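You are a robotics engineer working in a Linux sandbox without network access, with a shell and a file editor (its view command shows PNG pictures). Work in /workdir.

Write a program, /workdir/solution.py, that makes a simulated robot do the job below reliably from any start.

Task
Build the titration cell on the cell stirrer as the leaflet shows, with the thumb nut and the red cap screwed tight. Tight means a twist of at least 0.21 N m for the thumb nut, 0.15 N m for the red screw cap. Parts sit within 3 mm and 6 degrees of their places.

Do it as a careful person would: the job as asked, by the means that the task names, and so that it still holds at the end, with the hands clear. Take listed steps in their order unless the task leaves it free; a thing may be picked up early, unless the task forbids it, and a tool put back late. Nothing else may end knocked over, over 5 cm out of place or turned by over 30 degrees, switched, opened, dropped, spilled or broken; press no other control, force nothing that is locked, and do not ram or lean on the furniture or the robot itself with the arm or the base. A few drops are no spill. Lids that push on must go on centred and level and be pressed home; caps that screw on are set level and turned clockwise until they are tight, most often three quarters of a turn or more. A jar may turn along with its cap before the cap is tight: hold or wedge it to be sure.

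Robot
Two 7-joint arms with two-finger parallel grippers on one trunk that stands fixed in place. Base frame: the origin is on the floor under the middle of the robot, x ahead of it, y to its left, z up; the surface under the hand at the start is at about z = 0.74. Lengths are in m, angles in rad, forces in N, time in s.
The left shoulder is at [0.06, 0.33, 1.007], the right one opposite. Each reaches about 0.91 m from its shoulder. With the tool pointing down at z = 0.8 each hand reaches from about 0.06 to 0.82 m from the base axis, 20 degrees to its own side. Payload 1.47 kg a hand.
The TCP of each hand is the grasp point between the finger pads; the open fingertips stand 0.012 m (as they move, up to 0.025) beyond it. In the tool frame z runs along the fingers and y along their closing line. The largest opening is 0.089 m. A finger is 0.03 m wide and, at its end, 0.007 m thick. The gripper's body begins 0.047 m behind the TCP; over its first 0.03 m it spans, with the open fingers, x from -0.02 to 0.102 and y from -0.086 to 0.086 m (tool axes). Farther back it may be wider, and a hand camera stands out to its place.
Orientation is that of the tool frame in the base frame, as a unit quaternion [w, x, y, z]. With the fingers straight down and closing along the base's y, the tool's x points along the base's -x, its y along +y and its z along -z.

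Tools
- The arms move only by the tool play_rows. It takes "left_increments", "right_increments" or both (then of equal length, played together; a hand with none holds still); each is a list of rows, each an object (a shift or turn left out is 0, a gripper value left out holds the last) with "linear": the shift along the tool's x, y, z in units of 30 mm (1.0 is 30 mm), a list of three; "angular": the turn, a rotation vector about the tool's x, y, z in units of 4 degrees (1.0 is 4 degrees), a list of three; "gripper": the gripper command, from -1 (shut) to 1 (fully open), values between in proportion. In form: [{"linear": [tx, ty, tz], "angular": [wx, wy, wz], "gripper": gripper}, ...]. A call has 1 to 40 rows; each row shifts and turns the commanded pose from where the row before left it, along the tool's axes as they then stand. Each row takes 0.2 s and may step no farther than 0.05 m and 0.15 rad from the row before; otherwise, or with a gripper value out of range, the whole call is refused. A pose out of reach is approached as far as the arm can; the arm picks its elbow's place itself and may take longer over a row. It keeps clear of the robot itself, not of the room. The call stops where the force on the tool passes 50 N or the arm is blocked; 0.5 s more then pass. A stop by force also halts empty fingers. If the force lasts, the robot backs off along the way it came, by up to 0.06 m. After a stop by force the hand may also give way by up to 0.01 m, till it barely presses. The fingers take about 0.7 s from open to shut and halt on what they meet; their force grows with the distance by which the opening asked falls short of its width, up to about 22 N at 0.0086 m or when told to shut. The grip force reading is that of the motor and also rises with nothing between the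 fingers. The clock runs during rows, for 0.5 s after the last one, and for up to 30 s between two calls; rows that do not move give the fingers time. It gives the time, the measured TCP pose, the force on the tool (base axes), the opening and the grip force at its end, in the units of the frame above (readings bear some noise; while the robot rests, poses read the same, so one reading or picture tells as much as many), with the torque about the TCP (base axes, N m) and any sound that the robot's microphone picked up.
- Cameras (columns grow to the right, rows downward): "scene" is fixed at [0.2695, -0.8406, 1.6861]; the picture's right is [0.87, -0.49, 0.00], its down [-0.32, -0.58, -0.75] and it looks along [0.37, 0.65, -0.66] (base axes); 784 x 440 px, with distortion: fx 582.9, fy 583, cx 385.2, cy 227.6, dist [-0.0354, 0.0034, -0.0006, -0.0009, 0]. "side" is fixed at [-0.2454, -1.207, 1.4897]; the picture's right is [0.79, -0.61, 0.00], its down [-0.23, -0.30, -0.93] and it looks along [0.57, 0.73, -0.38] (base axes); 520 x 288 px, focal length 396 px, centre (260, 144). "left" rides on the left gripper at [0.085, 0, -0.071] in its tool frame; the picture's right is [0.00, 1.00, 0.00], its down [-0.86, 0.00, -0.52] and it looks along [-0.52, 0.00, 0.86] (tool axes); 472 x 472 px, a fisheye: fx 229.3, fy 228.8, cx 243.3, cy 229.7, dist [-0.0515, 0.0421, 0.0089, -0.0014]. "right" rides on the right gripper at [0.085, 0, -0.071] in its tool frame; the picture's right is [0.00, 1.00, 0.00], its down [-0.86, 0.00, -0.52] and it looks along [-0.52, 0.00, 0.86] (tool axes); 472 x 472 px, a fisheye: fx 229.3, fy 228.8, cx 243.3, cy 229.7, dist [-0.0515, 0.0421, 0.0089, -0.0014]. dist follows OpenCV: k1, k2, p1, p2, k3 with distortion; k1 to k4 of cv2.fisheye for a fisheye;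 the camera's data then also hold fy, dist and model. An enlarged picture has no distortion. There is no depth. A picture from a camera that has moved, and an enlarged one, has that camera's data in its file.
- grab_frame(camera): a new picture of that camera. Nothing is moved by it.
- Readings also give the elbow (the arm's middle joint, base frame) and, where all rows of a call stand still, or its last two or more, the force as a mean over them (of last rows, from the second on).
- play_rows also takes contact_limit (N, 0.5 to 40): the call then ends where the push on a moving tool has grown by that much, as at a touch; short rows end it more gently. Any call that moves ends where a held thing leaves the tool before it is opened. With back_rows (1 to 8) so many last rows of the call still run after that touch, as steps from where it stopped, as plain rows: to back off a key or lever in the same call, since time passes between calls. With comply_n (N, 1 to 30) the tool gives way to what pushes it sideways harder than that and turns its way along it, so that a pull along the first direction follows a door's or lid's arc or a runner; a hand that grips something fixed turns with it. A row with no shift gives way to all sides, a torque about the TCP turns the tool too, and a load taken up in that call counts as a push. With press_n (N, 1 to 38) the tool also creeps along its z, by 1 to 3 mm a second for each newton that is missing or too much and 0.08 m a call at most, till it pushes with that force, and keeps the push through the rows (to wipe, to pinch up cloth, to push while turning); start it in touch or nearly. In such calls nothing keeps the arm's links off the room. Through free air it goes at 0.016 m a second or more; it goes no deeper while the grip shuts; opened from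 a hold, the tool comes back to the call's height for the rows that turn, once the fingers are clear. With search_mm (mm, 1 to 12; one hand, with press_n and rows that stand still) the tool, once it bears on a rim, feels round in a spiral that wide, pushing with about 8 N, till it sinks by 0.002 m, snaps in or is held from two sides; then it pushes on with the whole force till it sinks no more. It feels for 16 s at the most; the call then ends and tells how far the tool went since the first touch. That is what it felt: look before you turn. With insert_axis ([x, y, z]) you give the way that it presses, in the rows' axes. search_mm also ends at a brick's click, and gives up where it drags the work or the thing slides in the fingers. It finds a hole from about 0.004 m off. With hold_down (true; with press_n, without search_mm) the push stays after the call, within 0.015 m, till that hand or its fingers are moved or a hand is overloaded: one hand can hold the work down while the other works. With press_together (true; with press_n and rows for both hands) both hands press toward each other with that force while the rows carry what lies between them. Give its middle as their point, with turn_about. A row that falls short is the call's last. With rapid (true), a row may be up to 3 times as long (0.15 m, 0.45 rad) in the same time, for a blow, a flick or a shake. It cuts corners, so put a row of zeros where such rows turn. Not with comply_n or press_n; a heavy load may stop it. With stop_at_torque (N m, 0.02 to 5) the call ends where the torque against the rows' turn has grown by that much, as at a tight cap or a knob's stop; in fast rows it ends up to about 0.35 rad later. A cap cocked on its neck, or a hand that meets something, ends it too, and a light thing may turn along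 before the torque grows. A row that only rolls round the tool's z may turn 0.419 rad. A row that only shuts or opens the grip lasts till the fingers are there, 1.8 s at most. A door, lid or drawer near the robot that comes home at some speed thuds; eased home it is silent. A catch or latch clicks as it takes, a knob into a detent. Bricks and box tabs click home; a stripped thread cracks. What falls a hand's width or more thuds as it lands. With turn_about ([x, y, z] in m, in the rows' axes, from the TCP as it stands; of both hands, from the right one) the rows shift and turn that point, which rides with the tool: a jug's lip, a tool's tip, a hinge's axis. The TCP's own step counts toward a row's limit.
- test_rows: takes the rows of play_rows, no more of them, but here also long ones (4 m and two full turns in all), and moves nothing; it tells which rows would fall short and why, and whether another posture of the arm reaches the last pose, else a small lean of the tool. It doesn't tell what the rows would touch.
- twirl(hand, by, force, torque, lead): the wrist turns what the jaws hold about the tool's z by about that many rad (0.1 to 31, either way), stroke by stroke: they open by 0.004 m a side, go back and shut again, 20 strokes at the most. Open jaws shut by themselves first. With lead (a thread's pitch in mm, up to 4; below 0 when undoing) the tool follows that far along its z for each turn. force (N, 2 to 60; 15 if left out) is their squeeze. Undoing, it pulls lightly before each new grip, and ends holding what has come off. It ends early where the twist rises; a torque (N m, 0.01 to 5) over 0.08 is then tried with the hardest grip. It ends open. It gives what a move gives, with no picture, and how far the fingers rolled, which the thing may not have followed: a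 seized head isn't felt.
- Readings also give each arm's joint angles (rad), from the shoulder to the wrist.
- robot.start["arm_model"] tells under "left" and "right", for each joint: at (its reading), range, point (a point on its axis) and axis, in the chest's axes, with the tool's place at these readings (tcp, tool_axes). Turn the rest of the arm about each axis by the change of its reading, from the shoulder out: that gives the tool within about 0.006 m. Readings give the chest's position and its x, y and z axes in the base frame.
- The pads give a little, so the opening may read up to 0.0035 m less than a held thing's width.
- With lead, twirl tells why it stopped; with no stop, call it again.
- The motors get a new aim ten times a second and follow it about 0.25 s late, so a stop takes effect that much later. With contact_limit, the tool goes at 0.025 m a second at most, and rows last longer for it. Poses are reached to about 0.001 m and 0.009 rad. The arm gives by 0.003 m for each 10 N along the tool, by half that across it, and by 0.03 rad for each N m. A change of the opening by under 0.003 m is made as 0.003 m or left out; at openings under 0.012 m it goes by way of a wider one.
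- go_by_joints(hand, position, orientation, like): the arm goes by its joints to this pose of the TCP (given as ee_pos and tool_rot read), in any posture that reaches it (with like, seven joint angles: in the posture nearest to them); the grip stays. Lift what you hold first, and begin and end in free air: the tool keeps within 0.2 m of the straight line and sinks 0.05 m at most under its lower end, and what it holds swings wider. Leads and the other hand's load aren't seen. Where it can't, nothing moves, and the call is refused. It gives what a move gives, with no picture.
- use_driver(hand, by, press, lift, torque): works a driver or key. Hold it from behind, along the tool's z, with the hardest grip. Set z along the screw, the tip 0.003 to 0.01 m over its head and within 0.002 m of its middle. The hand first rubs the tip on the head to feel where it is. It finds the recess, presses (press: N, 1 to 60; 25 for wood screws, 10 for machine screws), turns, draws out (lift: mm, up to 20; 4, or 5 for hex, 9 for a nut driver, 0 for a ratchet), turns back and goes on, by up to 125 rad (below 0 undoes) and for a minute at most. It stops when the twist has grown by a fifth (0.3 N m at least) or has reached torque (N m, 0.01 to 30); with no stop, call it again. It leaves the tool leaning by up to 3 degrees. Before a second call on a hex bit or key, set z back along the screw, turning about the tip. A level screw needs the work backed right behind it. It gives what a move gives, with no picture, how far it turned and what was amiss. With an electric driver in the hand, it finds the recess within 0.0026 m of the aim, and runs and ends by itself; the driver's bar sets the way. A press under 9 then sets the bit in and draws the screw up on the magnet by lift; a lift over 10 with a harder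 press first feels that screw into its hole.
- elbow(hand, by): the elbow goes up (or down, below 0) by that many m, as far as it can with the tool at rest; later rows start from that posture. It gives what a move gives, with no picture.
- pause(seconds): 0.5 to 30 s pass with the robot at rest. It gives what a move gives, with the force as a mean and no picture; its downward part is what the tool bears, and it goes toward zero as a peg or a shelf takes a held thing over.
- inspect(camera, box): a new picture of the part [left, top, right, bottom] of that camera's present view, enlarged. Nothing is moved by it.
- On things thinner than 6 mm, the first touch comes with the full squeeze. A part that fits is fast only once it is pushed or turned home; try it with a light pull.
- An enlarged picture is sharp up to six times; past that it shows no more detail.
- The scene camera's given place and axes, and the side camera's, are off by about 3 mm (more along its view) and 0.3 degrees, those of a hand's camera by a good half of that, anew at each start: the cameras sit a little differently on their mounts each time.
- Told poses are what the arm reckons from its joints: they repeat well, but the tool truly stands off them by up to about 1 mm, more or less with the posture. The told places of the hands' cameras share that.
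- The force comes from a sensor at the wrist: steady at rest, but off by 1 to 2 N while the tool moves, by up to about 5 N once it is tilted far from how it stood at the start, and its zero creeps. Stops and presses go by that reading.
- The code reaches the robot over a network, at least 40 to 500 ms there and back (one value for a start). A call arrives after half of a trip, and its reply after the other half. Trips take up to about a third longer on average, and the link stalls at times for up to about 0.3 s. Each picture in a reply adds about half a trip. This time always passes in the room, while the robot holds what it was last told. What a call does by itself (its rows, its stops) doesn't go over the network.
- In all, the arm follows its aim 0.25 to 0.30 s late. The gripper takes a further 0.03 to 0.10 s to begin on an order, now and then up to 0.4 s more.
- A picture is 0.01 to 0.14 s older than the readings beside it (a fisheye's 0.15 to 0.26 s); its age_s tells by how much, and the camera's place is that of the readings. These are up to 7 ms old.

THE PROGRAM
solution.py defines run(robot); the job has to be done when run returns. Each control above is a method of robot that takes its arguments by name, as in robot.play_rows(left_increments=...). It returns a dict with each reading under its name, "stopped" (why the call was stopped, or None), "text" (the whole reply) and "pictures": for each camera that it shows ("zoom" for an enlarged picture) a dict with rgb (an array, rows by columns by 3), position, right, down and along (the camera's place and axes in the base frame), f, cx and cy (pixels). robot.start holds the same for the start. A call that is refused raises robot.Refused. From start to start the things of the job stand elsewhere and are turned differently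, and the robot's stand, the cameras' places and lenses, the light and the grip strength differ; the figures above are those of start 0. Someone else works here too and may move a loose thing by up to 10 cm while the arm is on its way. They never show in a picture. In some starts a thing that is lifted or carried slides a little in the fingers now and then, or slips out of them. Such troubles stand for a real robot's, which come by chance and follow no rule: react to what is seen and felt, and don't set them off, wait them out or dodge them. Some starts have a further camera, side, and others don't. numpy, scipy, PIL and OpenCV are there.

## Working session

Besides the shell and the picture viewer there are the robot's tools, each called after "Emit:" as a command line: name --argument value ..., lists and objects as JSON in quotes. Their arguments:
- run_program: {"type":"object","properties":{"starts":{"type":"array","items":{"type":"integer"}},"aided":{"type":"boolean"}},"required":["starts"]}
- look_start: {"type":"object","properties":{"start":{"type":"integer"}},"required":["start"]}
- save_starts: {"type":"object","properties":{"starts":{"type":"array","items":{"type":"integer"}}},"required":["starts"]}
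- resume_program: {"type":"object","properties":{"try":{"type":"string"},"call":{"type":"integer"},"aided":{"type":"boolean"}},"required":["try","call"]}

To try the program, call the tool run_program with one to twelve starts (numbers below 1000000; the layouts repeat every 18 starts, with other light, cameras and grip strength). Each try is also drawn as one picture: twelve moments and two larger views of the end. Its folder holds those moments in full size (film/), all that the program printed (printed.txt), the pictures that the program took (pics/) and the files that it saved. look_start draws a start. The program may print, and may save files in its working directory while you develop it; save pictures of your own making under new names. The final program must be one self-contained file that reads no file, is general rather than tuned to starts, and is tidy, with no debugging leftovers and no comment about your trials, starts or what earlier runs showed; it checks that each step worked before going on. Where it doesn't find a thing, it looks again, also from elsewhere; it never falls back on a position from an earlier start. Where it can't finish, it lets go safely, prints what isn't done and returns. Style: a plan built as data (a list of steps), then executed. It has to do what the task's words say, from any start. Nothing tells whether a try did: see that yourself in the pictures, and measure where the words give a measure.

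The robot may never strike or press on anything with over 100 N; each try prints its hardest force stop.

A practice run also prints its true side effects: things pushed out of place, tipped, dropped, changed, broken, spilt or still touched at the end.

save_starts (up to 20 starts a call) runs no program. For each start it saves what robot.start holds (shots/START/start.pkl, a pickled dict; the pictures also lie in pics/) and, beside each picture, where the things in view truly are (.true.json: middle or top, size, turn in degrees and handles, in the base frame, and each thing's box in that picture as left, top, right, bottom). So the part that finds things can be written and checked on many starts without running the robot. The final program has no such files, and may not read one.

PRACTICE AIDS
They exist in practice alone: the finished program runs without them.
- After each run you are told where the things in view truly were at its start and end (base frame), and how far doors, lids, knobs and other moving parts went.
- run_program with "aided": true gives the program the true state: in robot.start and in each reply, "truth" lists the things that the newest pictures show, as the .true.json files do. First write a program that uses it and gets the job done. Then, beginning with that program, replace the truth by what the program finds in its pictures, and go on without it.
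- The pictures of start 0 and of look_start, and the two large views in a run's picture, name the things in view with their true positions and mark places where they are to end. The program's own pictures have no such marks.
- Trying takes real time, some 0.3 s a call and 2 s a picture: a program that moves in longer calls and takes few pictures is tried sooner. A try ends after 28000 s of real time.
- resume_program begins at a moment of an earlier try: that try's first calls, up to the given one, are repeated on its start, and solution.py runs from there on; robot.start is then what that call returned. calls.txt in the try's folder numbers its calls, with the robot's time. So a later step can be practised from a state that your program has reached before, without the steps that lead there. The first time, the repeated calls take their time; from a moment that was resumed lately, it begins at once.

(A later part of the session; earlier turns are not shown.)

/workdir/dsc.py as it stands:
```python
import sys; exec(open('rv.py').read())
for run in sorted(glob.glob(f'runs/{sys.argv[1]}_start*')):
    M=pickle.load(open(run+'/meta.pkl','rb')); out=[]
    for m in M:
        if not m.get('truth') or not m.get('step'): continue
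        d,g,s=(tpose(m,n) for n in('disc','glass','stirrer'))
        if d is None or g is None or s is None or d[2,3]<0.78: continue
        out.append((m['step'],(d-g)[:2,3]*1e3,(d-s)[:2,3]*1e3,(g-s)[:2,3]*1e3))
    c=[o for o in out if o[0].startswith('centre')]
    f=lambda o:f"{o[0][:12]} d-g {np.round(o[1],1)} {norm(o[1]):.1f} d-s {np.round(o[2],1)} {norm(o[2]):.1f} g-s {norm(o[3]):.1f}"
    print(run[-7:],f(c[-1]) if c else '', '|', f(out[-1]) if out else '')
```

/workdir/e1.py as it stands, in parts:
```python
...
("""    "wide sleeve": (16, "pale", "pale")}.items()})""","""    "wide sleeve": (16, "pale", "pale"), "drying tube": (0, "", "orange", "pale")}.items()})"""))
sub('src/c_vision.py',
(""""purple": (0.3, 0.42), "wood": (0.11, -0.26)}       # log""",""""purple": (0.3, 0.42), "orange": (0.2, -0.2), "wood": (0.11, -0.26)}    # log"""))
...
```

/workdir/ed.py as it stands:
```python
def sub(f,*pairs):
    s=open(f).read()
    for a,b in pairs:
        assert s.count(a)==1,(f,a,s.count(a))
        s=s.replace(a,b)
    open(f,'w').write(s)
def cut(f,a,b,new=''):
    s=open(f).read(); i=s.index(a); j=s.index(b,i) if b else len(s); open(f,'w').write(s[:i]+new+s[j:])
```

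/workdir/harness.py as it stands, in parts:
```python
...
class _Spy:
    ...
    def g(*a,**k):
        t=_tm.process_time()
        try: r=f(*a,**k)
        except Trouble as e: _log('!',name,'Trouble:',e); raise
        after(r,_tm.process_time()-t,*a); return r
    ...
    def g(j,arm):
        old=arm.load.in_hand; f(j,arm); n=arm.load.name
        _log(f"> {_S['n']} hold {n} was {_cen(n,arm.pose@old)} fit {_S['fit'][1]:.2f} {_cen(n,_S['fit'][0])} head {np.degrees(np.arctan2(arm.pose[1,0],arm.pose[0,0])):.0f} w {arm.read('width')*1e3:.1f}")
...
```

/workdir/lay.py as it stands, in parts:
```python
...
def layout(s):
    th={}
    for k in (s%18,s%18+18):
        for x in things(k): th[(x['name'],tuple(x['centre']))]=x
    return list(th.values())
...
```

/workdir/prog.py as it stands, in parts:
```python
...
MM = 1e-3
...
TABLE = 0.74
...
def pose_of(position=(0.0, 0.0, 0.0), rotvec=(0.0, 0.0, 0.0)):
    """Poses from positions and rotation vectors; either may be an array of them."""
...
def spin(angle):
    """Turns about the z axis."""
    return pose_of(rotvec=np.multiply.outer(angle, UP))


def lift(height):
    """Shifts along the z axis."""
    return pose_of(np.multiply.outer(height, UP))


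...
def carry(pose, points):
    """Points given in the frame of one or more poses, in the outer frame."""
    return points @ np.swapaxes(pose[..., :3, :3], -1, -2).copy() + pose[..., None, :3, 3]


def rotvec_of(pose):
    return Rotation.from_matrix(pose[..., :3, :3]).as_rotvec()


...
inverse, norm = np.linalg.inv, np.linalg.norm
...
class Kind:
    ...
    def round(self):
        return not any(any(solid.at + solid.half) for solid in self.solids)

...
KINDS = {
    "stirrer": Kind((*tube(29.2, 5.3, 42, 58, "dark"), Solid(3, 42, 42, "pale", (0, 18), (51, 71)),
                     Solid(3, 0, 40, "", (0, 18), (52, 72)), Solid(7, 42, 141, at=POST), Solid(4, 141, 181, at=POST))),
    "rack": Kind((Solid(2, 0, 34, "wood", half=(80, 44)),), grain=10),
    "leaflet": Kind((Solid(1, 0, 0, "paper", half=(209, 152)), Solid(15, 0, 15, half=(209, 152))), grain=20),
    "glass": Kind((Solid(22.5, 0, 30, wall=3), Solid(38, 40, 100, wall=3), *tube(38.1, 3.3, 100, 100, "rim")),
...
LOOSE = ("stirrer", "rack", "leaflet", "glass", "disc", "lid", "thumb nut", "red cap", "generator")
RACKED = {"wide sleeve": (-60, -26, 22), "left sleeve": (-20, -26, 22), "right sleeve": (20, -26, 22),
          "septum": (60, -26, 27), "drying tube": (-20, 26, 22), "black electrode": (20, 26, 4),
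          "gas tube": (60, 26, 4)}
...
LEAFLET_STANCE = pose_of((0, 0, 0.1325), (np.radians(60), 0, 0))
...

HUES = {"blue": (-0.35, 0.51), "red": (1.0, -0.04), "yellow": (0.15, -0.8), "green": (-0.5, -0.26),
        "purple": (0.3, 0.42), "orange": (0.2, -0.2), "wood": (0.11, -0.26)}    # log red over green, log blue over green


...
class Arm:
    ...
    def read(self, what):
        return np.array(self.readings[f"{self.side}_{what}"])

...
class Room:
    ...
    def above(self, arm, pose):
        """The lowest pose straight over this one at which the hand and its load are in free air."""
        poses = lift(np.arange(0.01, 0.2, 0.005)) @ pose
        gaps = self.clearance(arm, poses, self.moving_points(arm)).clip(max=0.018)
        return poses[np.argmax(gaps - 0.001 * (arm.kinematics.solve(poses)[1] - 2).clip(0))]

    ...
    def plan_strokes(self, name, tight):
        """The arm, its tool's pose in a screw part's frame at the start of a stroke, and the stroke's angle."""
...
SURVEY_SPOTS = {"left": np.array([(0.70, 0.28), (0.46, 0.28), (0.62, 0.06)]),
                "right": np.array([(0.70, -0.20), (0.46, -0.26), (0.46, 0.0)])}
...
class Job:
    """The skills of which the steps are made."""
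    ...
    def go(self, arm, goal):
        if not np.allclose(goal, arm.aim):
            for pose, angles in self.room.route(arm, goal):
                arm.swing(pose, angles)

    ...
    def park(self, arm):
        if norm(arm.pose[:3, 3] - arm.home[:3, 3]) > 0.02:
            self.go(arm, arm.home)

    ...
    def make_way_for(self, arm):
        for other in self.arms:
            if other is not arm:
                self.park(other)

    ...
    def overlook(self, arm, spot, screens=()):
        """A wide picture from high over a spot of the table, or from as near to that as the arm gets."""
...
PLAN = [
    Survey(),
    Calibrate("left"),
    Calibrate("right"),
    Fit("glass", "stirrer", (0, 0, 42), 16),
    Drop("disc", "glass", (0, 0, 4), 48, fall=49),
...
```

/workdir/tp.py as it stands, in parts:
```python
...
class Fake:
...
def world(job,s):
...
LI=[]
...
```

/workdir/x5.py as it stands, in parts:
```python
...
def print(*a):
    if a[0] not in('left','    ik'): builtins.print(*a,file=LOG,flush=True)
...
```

```bash
cd /workdir && cat tp.py lay.py; python - <<'E'
exec(open('/workdir/lay.py').read())
import numpy as np
for s in range(18):
    L=layout(s)
    print(s,' '.join(f"{t['name'].split()[-1][:4]}({t['centre'][0]*100:.0f},{t['centre'][1]*100:.0f}{','+str(round(t['yaw'])) if t['name'] in('cell stirrer','electrode holder','cell leaflet','cell lid') else ''})" for t in sorted(L,key=lambda t:t['name']) if t['name'] in('cell stirrer','electrode holder','cell leaflet','glass cell body','stirring disc','cell lid','thumb nut','red screw cap','generator electrode')))
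E
```

```text
import sys,time,pickle
exec(open('prog.py').read())
from lay import layout
TN={'stirrer':'cell stirrer','rack':'electrode holder','glass':'glass cell body','disc':'stirring disc','lid':'cell lid','thumb nut':'thumb nut','red cap':'red screw cap','generator':'generator electrode'}
LEAF={0:(.897,-.09),1:(.878,-.202),2:(.839,-.02),3:(.913,-.109),5:(.864,-.127),6:(.859,-.132),7:(.888,-.088),8:(.829,-.019),9:(.82,-.142),10:(.806,-.147),12:(.83,-.08),13:(.789,-.061)}
class Fake:
    class Refused(Exception): pass
    def __init__(s,n): s.start=pickle.load(open(f'shots/{n}/start.pkl','rb'))
def world(job,s):
    for t in layout(s):
        for n,tn in TN.items():
            if t['name']==tn:
                p=pose_of([*t['centre'][:2],TABLE])
                if not KINDS[n].round: p=p@spin(np.radians(t['yaw']))
                job.where[n]=p@pose_of((0,-0.018,0)) if n in('lid','stirrer') else p
        if t['name']=='rubber septum': rk=pose_of([*t['centre'][:2],TABLE])@spin(np.radians(t['yaw']))@pose_of((-.06,.026,0))
    job.where['rack']=rk
    for n,sl in RACKED.items(): job.where[n]=pose_of(carry(rk,MM*np.array([sl]))[0])
    far=max(carry(p,KINDS[n].points)[:,0].max() for n,p in job.where.items() if p[1,3]<0.1)
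    job.where['leaflet']=pose_of((*LEAF.get(s,(max(far+0.095,0.79),-0.1)),TABLE))@spin(-np.pi/2)@LEAFLET_STANCE
def setp(arm,pose,q=None):
    if q is None: q=arm.kinematics.solve(pose[None])[0][0]
    r=arm.readings; h=arm.side; r[h+'_ee_pos']=pose[:3,3]; r[h+'_tool_rot']=np.roll(Rotation.from_matrix(pose[:3,:3]).as_quat(),1); r[h+'_joint angles']=q; r[h+'_elbow']=arm.kinematics.forward(q[None])[1][0,3]
N=[0]
def sw(a,p,q): N[0]+=1; setp(a,p,q)
Arm.swing=sw
Arm.rest=lambda a:None
Arm.open_to=lambda a,w:a.readings.__setitem__(a.side+'_width',min(w,0.089))
_ch=cheapest; C=[0]
def cheapest(o,c): o=list(o); C[0]=min(x[0] for x in o); return _ch(o,c)
def fol(a,poses,**k): setp(a,poses[-1]); a.aim=poses[-1]; return False
Arm.follow=fol; Arm.ease=lambda a,i:None; Arm.look=lambda *a:type('V',(),{'white':0}); Arm.press_along=lambda *a:None
Arm.swing=lambda a,p,q:(sw(a,p,q),setattr(a,'aim',p))
Job.measure=lambda j,a,n:j.where[n]; Job.review=lambda j,a,s:bool(j.overlook(a,s)); Job.check_hold=lambda *a:None
def co(j,a,n,g): fol(a,[j.where[n]@g]); a.open_to(KINDS[n].grip.width*MM); return inverse(g)
def lo(j,a,g,d): j.go(a,j.room.above(a,lift(d)@g)); fol(a,[g]); return True
Job.close_on=co; Job.lower=lo
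LI=[]
def li(j,a,n):
    j.go(a,j.room.vantage(a,j.room.over(a,"glass"),n)); j.where[n]=pose_of(LI.pop(0) if LI else (0,0,0))@j.where['glass']@lift(0.004); return n
Job.look_into=li
_pt=Room.plan_transfer
def pt(r,n,*a): x=_pt(r,n,*a); out.append(f"{n[:2]} {x[0].side[0]}{d(x[1])}"+(f"h{np.degrees(np.arctan2(x[1][1,0],x[1][0,0])):.0f}" if n=='lid' else '')+f":{C[0]:.0f}"); return x
Room.plan_transfer=pt
def d(g): return f"{np.degrees(np.arcsin(g[2,0])):.0f}"
if __name__=='__main__':
  for s in map(int,sys.argv[1].split(',')) if len(sys.argv)>1 else range(18):
    job=Job(Fake(s)); out=[]; t0=time.time(); N[0]=0; room=job.room
    try:
        for arm in job.arms:
            for spot in SURVEY_SPOTS[arm.side]: job.overlook(arm,spot)
            job.park(arm)
        world(job,s); room.on.update(dict.fromkeys(RACKED,'rack'))
        for st in PLAN:
            if isinstance(st,(Fit,Calibrate)): st(job)
            elif isinstance(st,Centre):
                O=[MM*np.array([r*np.cos(a),r*np.sin(a),0]) for r,a in ((9.5,s),(5,s+2),(4,s+4))]+[np.zeros(3)]
                LI[:]=O; st(job)
            elif isinstance(st,Screw):
                n=st.part; arm,g,stroke=room.plan_strokes(n,lift(-7*MM)@job.where[n]); out.append(f"S {arm.side[0]}{d(g)}/{stroke:.1f}")
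                job.make_way_for(arm); job.go(arm,room.above(arm,lift(.015)@job.where[n]@g)); job.where[n]=lift(-7*MM)@job.where[n]
        for arm in job.arms: job.park(arm)
    except Trouble as e: out.append('TROUBLE '+str(e))
    print(s,'|'.join(out),flush=True)
import json, numpy as np, os
def things(s):
    th={}
    for c in ['scene','left','right','side']:
        try: t=json.load(open(f'/workdir/shots/{s}/pics/000_{c}.true.json'))['things']
        except Exception: continue
        for x in t: th[(x['name'],tuple(x['centre']))]=x
    return list(th.values())
def layout(s):
    th={}
    for k in (s%18,s%18+18):
        for x in things(k): th[(x['name'],tuple(x['centre']))]=x
    return list(th.values())
if __name__=='__main__':
    for x in layout(4): print(x['name'],x['centre'],x['size'],x['yaw'],x['foot_top_z'])
    SH={'L':np.array([.06,.33]),'R':np.array([.06,-.33])}
    for s in range(18):
        out=[]
        for x in layout(s):
            n=x['name']
            if n.split()[0] in('teal','brass') or x['centre'][1]<-0.44: continue
            c=np.array(x['centre'][:2]); out.append(f"{n[:9]} {np.linalg.norm(c-SH['R']):.2f}/{np.linalg.norm(c-SH['L']):.2f}")
        print(s,'; '.join(sorted(out)))
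cell stirrer [0.386, -0.149, 0.831] [0.11, 0.15, 0.181] 114.0 [0.74, 0.921]
glass cell body [0.383, 0.099, 0.79] [0.076, 0.074, 0.1] 38.0 [0.74, 0.84]
stirring disc [0.608, 0.143, 0.745] [0.02, 0.02, 0.011] 132.0 [0.74, 0.751]
cell lid [0.469, 0.301, 0.76] [0.087, 0.123, 0.041] -99.0 [0.74, 0.781]
rubber septum [0.565, -0.304, 0.774] [0.017, 0.017, 0.015] -99.0 [0.767, 0.782]
wide joint sleeve [0.582, -0.185, 0.772] [0.027, 0.026, 0.021] -99.0 [0.762, 0.783]
narrow joint sleeve [0.576, -0.225, 0.772] [0.019, 0.018, 0.021] -99.0 [0.762, 0.783]
narrow joint sleeve [0.571, -0.265, 0.772] [0.019, 0.018, 0.021] -99.0 [0.762, 0.783]
generator electrode [0.678, -0.075, 0.785] [0.024, 0.024, 0.09] 149.0 [0.74, 0.83]
orange drying tube [0.628, -0.233, 0.793] [0.022, 0.022, 0.062] -99.0 [0.762, 0.824]
black indicator electrode [0.622, -0.272, 0.796] [0.015, 0.015, 0.104] -99.0 [0.744, 0.848]
gas inlet tube [0.616, -0.312, 0.794] [0.015, 0.015, 0.1] -99.0 [0.744, 0.844]
thumb nut [0.407, -0.036, 0.748] [0.028, 0.027, 0.016] 164.0 [0.74, 0.756]
red screw cap [0.605, 0.025, 0.751] [0.027, 0.027, 0.022] -106.0 [0.74, 0.761]
electrode holder [0.599, -0.249, 0.757] [0.164, 0.092, 0.034] -99.0 [0.74, 0.774]
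turntable knob [0.5, -0.495, 0.748] [0.032, 0.03, 0.016] 90.0 [0.74, 0.756]
0 black ind 0.71/0.92; cell lid 0.82/0.56; cell stir 0.67/0.67; gas inlet 0.72/0.95; generator 0.75/0.77; glass cel 0.89/0.73; narrow jo 0.65/0.85; narrow jo 0.66/0.89; orange dr 0.70/0.88; red screw 0.58/0.59; rubber se 0.67/0.92; stirring  0.54/0.76; thumb nut 0.62/0.54; wide join 0.64/0.82
1 black ind 0.59/0.82; cell lid 0.72/0.57; cell stir 0.68/0.69; electrode 0.58/0.79; gas inlet 0.58/0.84; generator 0.45/0.69; glass cel 0.64/0.43; narrow jo 0.54/0.78; narrow jo 0.56/0.76; orange dr 0.61/0.81; red screw 0.55/0.61; rubber se 0.53/0.80; stirring  0.88/0.63; thumb nut 0.86/0.68; wide join 0.58/0.74
2 black ind 0.63/0.84; cell lid 0.80/0.62; cell stir 0.64/0.62; electrode 0.60/0.81; gas inlet 0.63/0.87; generator 0.65/0.76; glass cel 0.59/0.44; narrow jo 0.57/0.78; narrow jo 0.57/0.81; orange dr 0.62/0.81; red screw 0.40/0.53; rubber se 0.58/0.85; stirring  0.50/0.65; thumb nut 0.51/0.71; wide join 0.57/0.74
3 black ind 0.68/0.88; cell lid 0.81/0.50; cell stir 0.72/0.74; gas inlet 0.69/0.92; generator 0.54/0.59; glass cel 0.75/0.59; narrow jo 0.63/0.82; narrow jo 0.63/0.86; orange dr 0.68/0.85; red screw 0.66/0.59; rubber se 0.64/0.89; stirring  0.52/0.63; thumb nut 0.88/0.72; wide join 0.62/0.79
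4 black ind 0.56/0.82; cell lid 0.75/0.41; cell stir 0.37/0.58; electrode 0.55/0.79; gas inlet 0.56/0.85; generator 0.67/0.74; glass cel 0.54/0.40; narrow jo 0.52/0.78; narrow jo 0.53/0.76; orange dr 0.58/0.80; red screw 0.65/0.62; rubber se 0.51/0.81; stirring  0.72/0.58; thumb nut 0.45/0.50; wide join 0.54/0.73
5 black ind 0.65/0.89; cell lid 0.88/0.67; cell stir 0.65/0.73; electrode 0.63/0.86; gas inlet 0.64/0.91; generator 0.73/0.58; glass cel 0.64/0.59; narrow jo 0.60/0.85; narrow jo 0.61/0.82; orange dr 0.66/0.86; red screw 0.42/0.54; rubber se 0.59/0.87; stirring  0.45/0.66; thumb nut 0.69/0.52; wide join 0.62/0.80
6 black ind 0.61/0.87; cell lid 0.82/0.51; cell stir 0.66/0.73; electrode 0.59/0.83; gas inlet 0.61/0.89; generator 0.41/0.73; glass cel 0.75/0.68; narrow jo 0.56/0.83; narrow jo 0.57/0.80; orange dr 0.62/0.84; red screw 0.44/0.69; rubber se 0.56/0.85; stirring  0.65/0.53; thumb nut 0.69/0.47; wide join 0.59/0.78
7 black ind 0.67/0.90; cell lid 0.90/0.70; cell stir 0.61/0.68; gas inlet 0.66/0.91; generator 0.54/0.77; glass cel 0.55/0.43; narrow jo 0.63/0.85; narrow jo 0.65/0.83; orange dr 0.70/0.89; red screw 0.49/0.58; rubber se 0.61/0.86; stirring  0.75/0.61; thumb nut 0.74/0.69; wide join 0.68/0.82
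8 black ind 0.62/0.85; cell lid 0.92/0.62; cell stir 0.71/0.66; cell stir 0.71/0.66; gas inlet 0.61/0.87; generator 0.45/0.70; glass cel 0.54/0.50; narrow jo 0.57/0.81; narrow jo 0.57/0.81; narrow jo 0.58/0.78; orange dr 0.63/0.83; orange dr 0.63/0.83; red screw 0.50/0.83; rubber se 0.56/0.83; stirring  0.76/0.56; thumb nut 0.67/0.46; thumb nut 0.67/0.46; wide join 0.60/0.76
9 black ind 0.52/0.78; cell lid 0.93/0.71; cell stir 0.67/0.58; electrode 0.50/0.75; gas inlet 0.51/0.81; generator 0.50/0.85; glass cel 0.49/0.43; narrow jo 0.47/0.74; narrow jo 0.48/0.71; orange dr 0.53/0.75; red screw 0.59/0.88; rubber se 0.46/0.77; stirring  0.66/0.73; thumb nut 0.76/0.49; wide join 0.50/0.69
10 black ind 0.64/0.88; black ind 0.64/0.88; cell lid 0.88/0.72; cell stir 0.71/0.37; gas inlet 0.64/0.91; generator 0.60/0.51; glass cel 0.66/0.59; narrow jo 0.58/0.81; narrow jo 0.58/0.81; narrow jo 0.58/0.85; orange dr 0.64/0.85; red screw 0.51/0.74; rubber se 0.59/0.88; stirring  0.56/0.64; thumb nut 0.63/0.72; thumb nut 0.63/0.73; wide join 0.59/0.78
11 black ind 0.56/0.83; cell lid 0.79/0.49; cell stir 0.64/0.67; electrode 0.53/0.80; gas inlet 0.55/0.86; generator 0.66/0.90; glass cel 0.67/0.54; narrow jo 0.51/0.77; narrow jo 0.51/0.80; orange dr 0.56/0.80; orange dr 0.56/0.80; red screw 0.37/0.71; rubber se 0.50/0.83; stirring  0.54/0.52; thumb nut 0.77/0.68; wide join 0.52/0.74; wide join 0.52/0.74
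12 black ind 0.59/0.88; cell lid 0.72/0.54; cell stir 0.63/0.70; electrode 0.57/0.85; gas inlet 0.59/0.91; generator 0.68/0.62; glass cel 0.56/0.44; narrow jo 0.54/0.81; narrow jo 0.54/0.84; orange dr 0.59/0.85; red screw 0.40/0.73; rubber se 0.54/0.87; stirring  0.46/0.61; thumb nut 0.54/0.55; wide join 0.55/0.79
13 black ind 0.55/0.81; cell leaf 0.80/0.86; cell lid 0.92/0.73; cell stir 0.55/0.56; electrode 0.53/0.77; gas inlet 0.54/0.83; generator 0.56/0.67; glass cel 0.83/0.50; narrow jo 0.50/0.77; narrow jo 0.52/0.74; orange dr 0.57/0.78; red screw 0.71/0.56; rubber se 0.49/0.79; stirring  0.60/0.46; thumb nut 0.80/0.58; wide join 0.53/0.72
14 black ind 0.55/0.78; cell lid 0.94/0.66; cell stir 0.66/0.56; electrode 0.54/0.75; gas inlet 0.53/0.80; generator 0.42/0.63; glass cel 0.83/0.69; narrow jo 0.50/0.74; narrow jo 0.52/0.72; orange dr 0.57/0.76; red screw 0.60/0.90; rubber se 0.49/0.76; stirring  0.73/0.76; thumb nut 0.81/0.79; wide join 0.55/0.70
15 black ind 0.65/0.84; cell lid 0.95/0.69; cell stir 0.83/0.70; gas inlet 0.65/0.87; generator 0.68/0.67; glass cel 0.68/0.55; narrow jo 0.59/0.77; narrow jo 0.60/0.81; orange dr 0.64/0.80; red screw 0.66/0.71; rubber se 0.60/0.84; stirring  0.60/0.59; thumb nut 0.79/0.76; wide join 0.59/0.74
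16 black ind 0.61/0.81; cell lid 0.91/0.72; cell stir 0.49/0.57; electrode 0.60/0.78; gas inlet 0.58/0.82; generator 0.71/0.76; glass cel 0.72/0.69; narrow jo 0.57/0.76; narrow jo 0.59/0.75; orange dr 0.63/0.80; red screw 0.64/0.55; rubber se 0.54/0.78; stirring  0.75/0.45; thumb nut 0.64/0.45; wide join 0.62/0.74
17 black ind 0.56/0.84; cell lid 0.73/0.60; cell stir 0.63/0.73; electrode 0.54/0.80; gas inlet 0.56/0.87; generator 0.52/0.64; glass cel 0.49/0.52; narrow jo 0.51/0.80; narrow jo 0.52/0.77; orange dr 0.57/0.81; red screw 0.44/0.71; red screw 0.44/0.71; rubber se 0.51/0.83; stirring  0.83/0.48; stirring  0.83/0.48; thumb nut 0.53/0.39; wide join 0.52/0.74
0 lid(62,26,141) stir(64,0,-179) elec(74,-3) body(78,19) cap(55,-1) disc(59,-21) nut(54,7)
1 lid(60,15,-77) stir(66,-1,168) hold(63,-22,-105) elec(49,-21) body(46,17) cap(53,-5) disc(68,28) nut(73,21)
2 lid(66,20,-76) stir(60,2,-106) hold(65,-22,-77) elec(68,-12) body(44,12) cap(38,-9) disc(52,-13) nut(55,-19)
3 lid(56,31,8) stir(71,-2,-91) elec(52,-4) body(62,16) cap(59,7) disc(53,-10) nut(77,19)
4 lid(47,30,-99) stir(39,-15,114) hold(60,-25,-99) elec(68,-8) body(38,10) cap(60,2) disc(61,14) nut(41,-4)
5 lid(72,24,-141) stir(66,-9,-84) hold(68,-26,-95) elec(61,14) body(58,4) cap(40,-8) disc(48,-18) nut(55,15)
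6 lid(57,31,45) stir(67,-8,-100) hold(65,-26,-98) elec(47,-28) body(69,8) cap(49,-21) disc(54,11) nut(51,20)
7 lid(75,24,-75) stir(61,-7,-92) elec(59,-24) body(42,9) cap(48,-7) disc(64,15) nut(69,6)
8 lid(68,34,65) stir(66,5,-24) stir(66,5,-24) elec(50,-21) body(46,3) cap(56,-34) disc(60,20) nut(50,18) nut(50,18)
9 lid(76,28,66) stir(58,9,161) hold(55,-23,-99) elec(56,-36) body(38,4) cap(65,-32) disc(67,-8) nut(54,25)
10 lid(77,20,-122) stir(43,28,46) elec(50,8) body(59,6) cap(56,-22) disc(56,-7) nut(65,-10) nut(65,-10)
11 lid(55,29,-127) stir(62,-3,-173) hold(59,-27,-93) elec(72,-29) body(56,12) cap(43,-28) disc(48,2) nut(70,9)
12 lid(57,17,-12) stir(64,-6,137) hold(62,-30,-93) elec(62,6) body(43,9) cap(45,-28) disc(47,-12) nut(49,-1)
13 leaf(82,-7,-95) lid(78,25,-87) stir(50,-1,-95) hold(59,-24,-100) elec(57,-11) body(56,33) cap(58,14) disc(46,12) nut(63,23)
14 lid(72,34,-98) stir(57,9,107) hold(58,-21,-105) elec(45,-16) body(73,16) cap(66,-34) disc(73,-3) nut(79,2)
15 lid(75,33,147) stir(73,16,-109) elec(65,2) body(57,13) cap(66,-5) disc(56,2) nut(76,4)
16 lid(77,24,-46) stir(47,-7,12) hold(64,-19,-116) elec(72,-6) body(68,4) cap(55,9) disc(50,28) nut(48,16)
17 lid(62,14,-124) stir(65,-11,-91) hold(60,-27,-90) elec(53,-10) body(44,-2) cap(49,-23) cap(49,-23) disc(54,34) disc(54,34) nut(38,10)
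```

```bash
cd /workdir && cat > tr.py <<'E'
"offline planner test on random layouts"
import sys; src=open('tp.py').read().split("if __name__")[0]; exec(src)
def gaps(where):
    names=[n for n in where if n in LOOSE and n!='leaflet']; g={}
    for a,b in itertools.combinations(names,2):
        pa,pb=(carry(where[n],KINDS[n].points)[:,:2] for n in(a,b))
        d=norm(pa[:,None]-pb[None],axis=2).min()
        if cv2.pointPolygonTest(cv2.convexHull(pa.astype(np.float32)),tuple(map(float,where[b][:2,3])),False)>0 or cv2.pointPolygonTest(cv2.convexHull(pb.astype(np.float32)),tuple(map(float,where[a][:2,3])),False)>0: d=0
        g[a,b]=d
    return g
R={'rack':((.55,.71),(-.30,-.19),(-116,-77)),'stirrer':((.39,.73),(-.15,.28),(0,360)),'lid':((.47,.78),(.14,.34),(0,360)),'glass':((.38,.78),(-.02,.33),(0,0)),
   'generator':((.45,.74),(-.36,.14),(0,0)),'red cap':((.38,.66),(-.34,.14),(0,0)),'disc':((.46,.73),(-.21,.34),(0,0)),'thumb nut':((.38,.79),(-.19,.25),(0,0))}
def rworld(job,s,mingap):
    rng=np.random.default_rng(s); w={}
    while len(w)<len(R):
        w={}
        for n,(x,y,a) in R.items():
            for _ in range(200):
                w[n]=pose_of((rng.uniform(*x),rng.uniform(*y),TABLE))@spin(np.radians(rng.uniform(*a)))
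                if n=='stirrer' and rng.random()<0.7: w[n][:2,3]=rng.uniform(.56,.71),rng.uniform(-.11,.1)
                if min(norm(w[n][:2,3]-(.06,.33)),norm(w[n][:2,3]-(.06,-.33)))<0.79 and min(gaps(w).values(),default=1)>mingap: break
            else: del w[n]; break
    job.where.update(w)
    for n,sl in RACKED.items(): job.where[n]=pose_of(carry(w['rack'],MM*np.array([sl]))[0])
    far=max(carry(p,KINDS[n].points)[:,0].max() for n,p in job.where.items() if p[1,3]<0.1)
    job.where['leaflet']=pose_of((max(far+0.095,0.79),-0.1,TABLE))@spin(-np.pi/2)@LEAFLET_STANCE
if __name__=='__main__':
  if sys.argv[1]=='real':
    for s in range(18):
        job=Job(Fake(s)); world(job,s); g=gaps(job.where); print(s,[(f"{a[:3]}-{b[:3]}",round(d*1e3)) for (a,b),d in sorted(g.items(),key=lambda x:x[1])[:4]])
    sys.exit()
  for s in (range(*map(int,sys.argv[1].split(':'))) if ':' in sys.argv[1] else map(int,sys.argv[1].split(','))):
    job=Job(Fake(s%18)); out=[]; room=job.room; step=None
    try:
        for arm in job.arms:
            for spot in SURVEY_SPOTS[arm.side]: job.overlook(arm,spot)
            job.park(arm)
        rworld(job,s,float(sys.argv[2])); room.on.update(dict.fromkeys(RACKED,'rack')); W=dict(job.where)
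        for st in PLAN:
            step=st
            if isinstance(st,(Fit,Calibrate)): st(job)
            elif isinstance(st,Centre):
                O=[MM*np.array([r*np.cos(a),r*np.sin(a),0]) for r,a in ((9.5,s),(4,s+2))]+[np.zeros(3)]
                LI[:]=O; st(job)
            elif isinstance(st,Screw):
                n=st.part; arm,g,stroke=room.plan_strokes(n,lift(-7*MM)@job.where[n]); out.append(f"S {arm.side[0]}{d(g)}/{stroke:.1f}")
                job.make_way_for(arm); job.go(arm,room.above(arm,lift(.015)@job.where[n]@g)); job.where[n]=lift(-7*MM)@job.where[n]
        for arm in job.arms: job.park(arm)
        print(s,'ok',max(int(o.split(':')[1]) for o in out if ':' in o),flush=True)
    except Trouble as e: print(s,'TROUBLE',step,'|',e,'|',' '.join(f"{n[:3]}({p[0,3]*100:.0f},{p[1,3]*100:.0f}"+('' if KINDS[n].round else f",{np.degrees(rotvec_of(p)[2]):.0f}")+')' for n,p in W.items() if n in R),flush=True)
E
export OMP_NUM_THREADS=1; python tr.py real; time python tr.py 0:2 0.03
```

```text
0 [('sti-red', 29), ('sti-gen', 32), ('sti-thu', 36), ('thu-red', 49)]
1 [('sti-lid', 42), ('gla-lid', 45), ('sti-red', 51), ('sti-rac', 58)]
2 [('gen-rac', 4), ('thu-rac', 35), ('dis-thu', 38), ('dis-rac', 59)]
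3 [('dis-gen', 40), ('sti-red', 48), ('gla-red', 51), ('sti-rac', 59)]
4 [('sti-thu', 28), ('gla-thu', 85), ('gen-rac', 91), ('sti-rac', 91)]
5 [('sti-rac', 28), ('gen-thu', 34), ('sti-gla', 47), ('gla-gen', 59)]
6 [('sti-rac', 43), ('gen-red', 45), ('dis-thu', 68), ('sti-gla', 69)]
7 [('sti-rac', 32), ('sti-red', 45), ('gen-rac', 60), ('sti-thu', 62)]
8 [('red-rac', 34), ('sti-dis', 59), ('sti-gla', 80), ('dis-thu', 88)]
9 [('gen-rac', 29), ('red-rac', 57), ('sti-thu', 62), ('gen-red', 75)]
10 [('gla-gen', 39), ('red-rac', 47), ('thu-rac', 68), ('dis-thu', 72)]
11 [('sti-thu', 41), ('sti-gla', 48), ('gen-rac', 67), ('sti-rac', 72)]
12 [('sti-gen', 31), ('lid-gen', 45), ('sti-rac', 64), ('gla-thu', 64)]
13 [('sti-gen', 25), ('gen-rac', 33), ('sti-dis', 62), ('gla-thu', 68)]
14 [('dis-thu', 53), ('sti-gla', 57), ('red-rac', 61), ('gen-rac', 81)]
15 [('sti-gla', 38), ('sti-thu', 38), ('gen-red', 41), ('sti-lid', 53)]
16 [('gla-gen', 55), ('gen-rac', 57), ('sti-red', 70), ('sti-rac', 72)]
17 [('sti-rac', 27), ('sti-gen', 35), ('red-rac', 45), ('gla-gen', 68)]
0 ok 3
1 ok 2
real	1m7.726s
user	1m3.999s
sys	0m1.486s
```

```bash
cd /workdir && python - <<'E'
from ed import *
sub('src/c_vision.py',('''HUES = {"blue": (-0.35, 0.51), "red": (1.0, -0.04), "yellow": (0.15, -0.8), "green": (-0.5, -0.26),
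        "purple": (0.3, 0.42), "orange": (0.2, -0.2), "wood": (0.11, -0.26)}    # log red over green, log blue over green
''','''# the logarithms of red over green and of blue over green, next to those of the table
HUES = {"blue": (-0.35, 0.51), "red": (1.0, -0.04), "yellow": (0.15, -0.8), "green": (-0.5, -0.26),
        "purple": (0.3, 0.42), "orange": (0.2, -0.2), "wood": (0.11, -0.26)}
'''))
E
./mk.sh final; python - <<'E'
import ast,re,collections
s=open('/workdir/prog.py').read(); t=ast.parse(s)
names=set()
for n in ast.walk(t):
    if isinstance(n,(ast.FunctionDef,ast.ClassDef)): names.add(n.name)
    elif isinstance(n,ast.Name) and isinstance(n.ctx,ast.Store): names.add(n.id)
    elif isinstance(n,ast.Attribute) and isinstance(n.ctx,ast.Store): names.add(n.attr)
    elif isinstance(n,ast.arg): names.add(n.arg)
    elif isinstance(n,ast.alias): names.add(n.asname or n.name)
print([n for n in names if len(re.findall(r'\b'+re.escape(n)+r'\b',s))<2])
for f in ast.walk(t):
    if isinstance(f,ast.FunctionDef):
        st={n.id for n in ast.walk(f) if isinstance(n,ast.Name) and isinstance(n.ctx,ast.Store)}|{a.arg for a in f.args.args}
        ld={n.id for n in ast.walk(f) if isinstance(n,ast.Name) and isinstance(n.ctx,ast.Load)}
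        if st-ld-{'_','self'}: print(f.name,st-ld)
E
export OMP_NUM_THREADS=1; nohup python tr.py 2:50 0.025 > tr_a.txt 2>&1 &
sleep 1
```

```text
1509 prog.py
['run']
```

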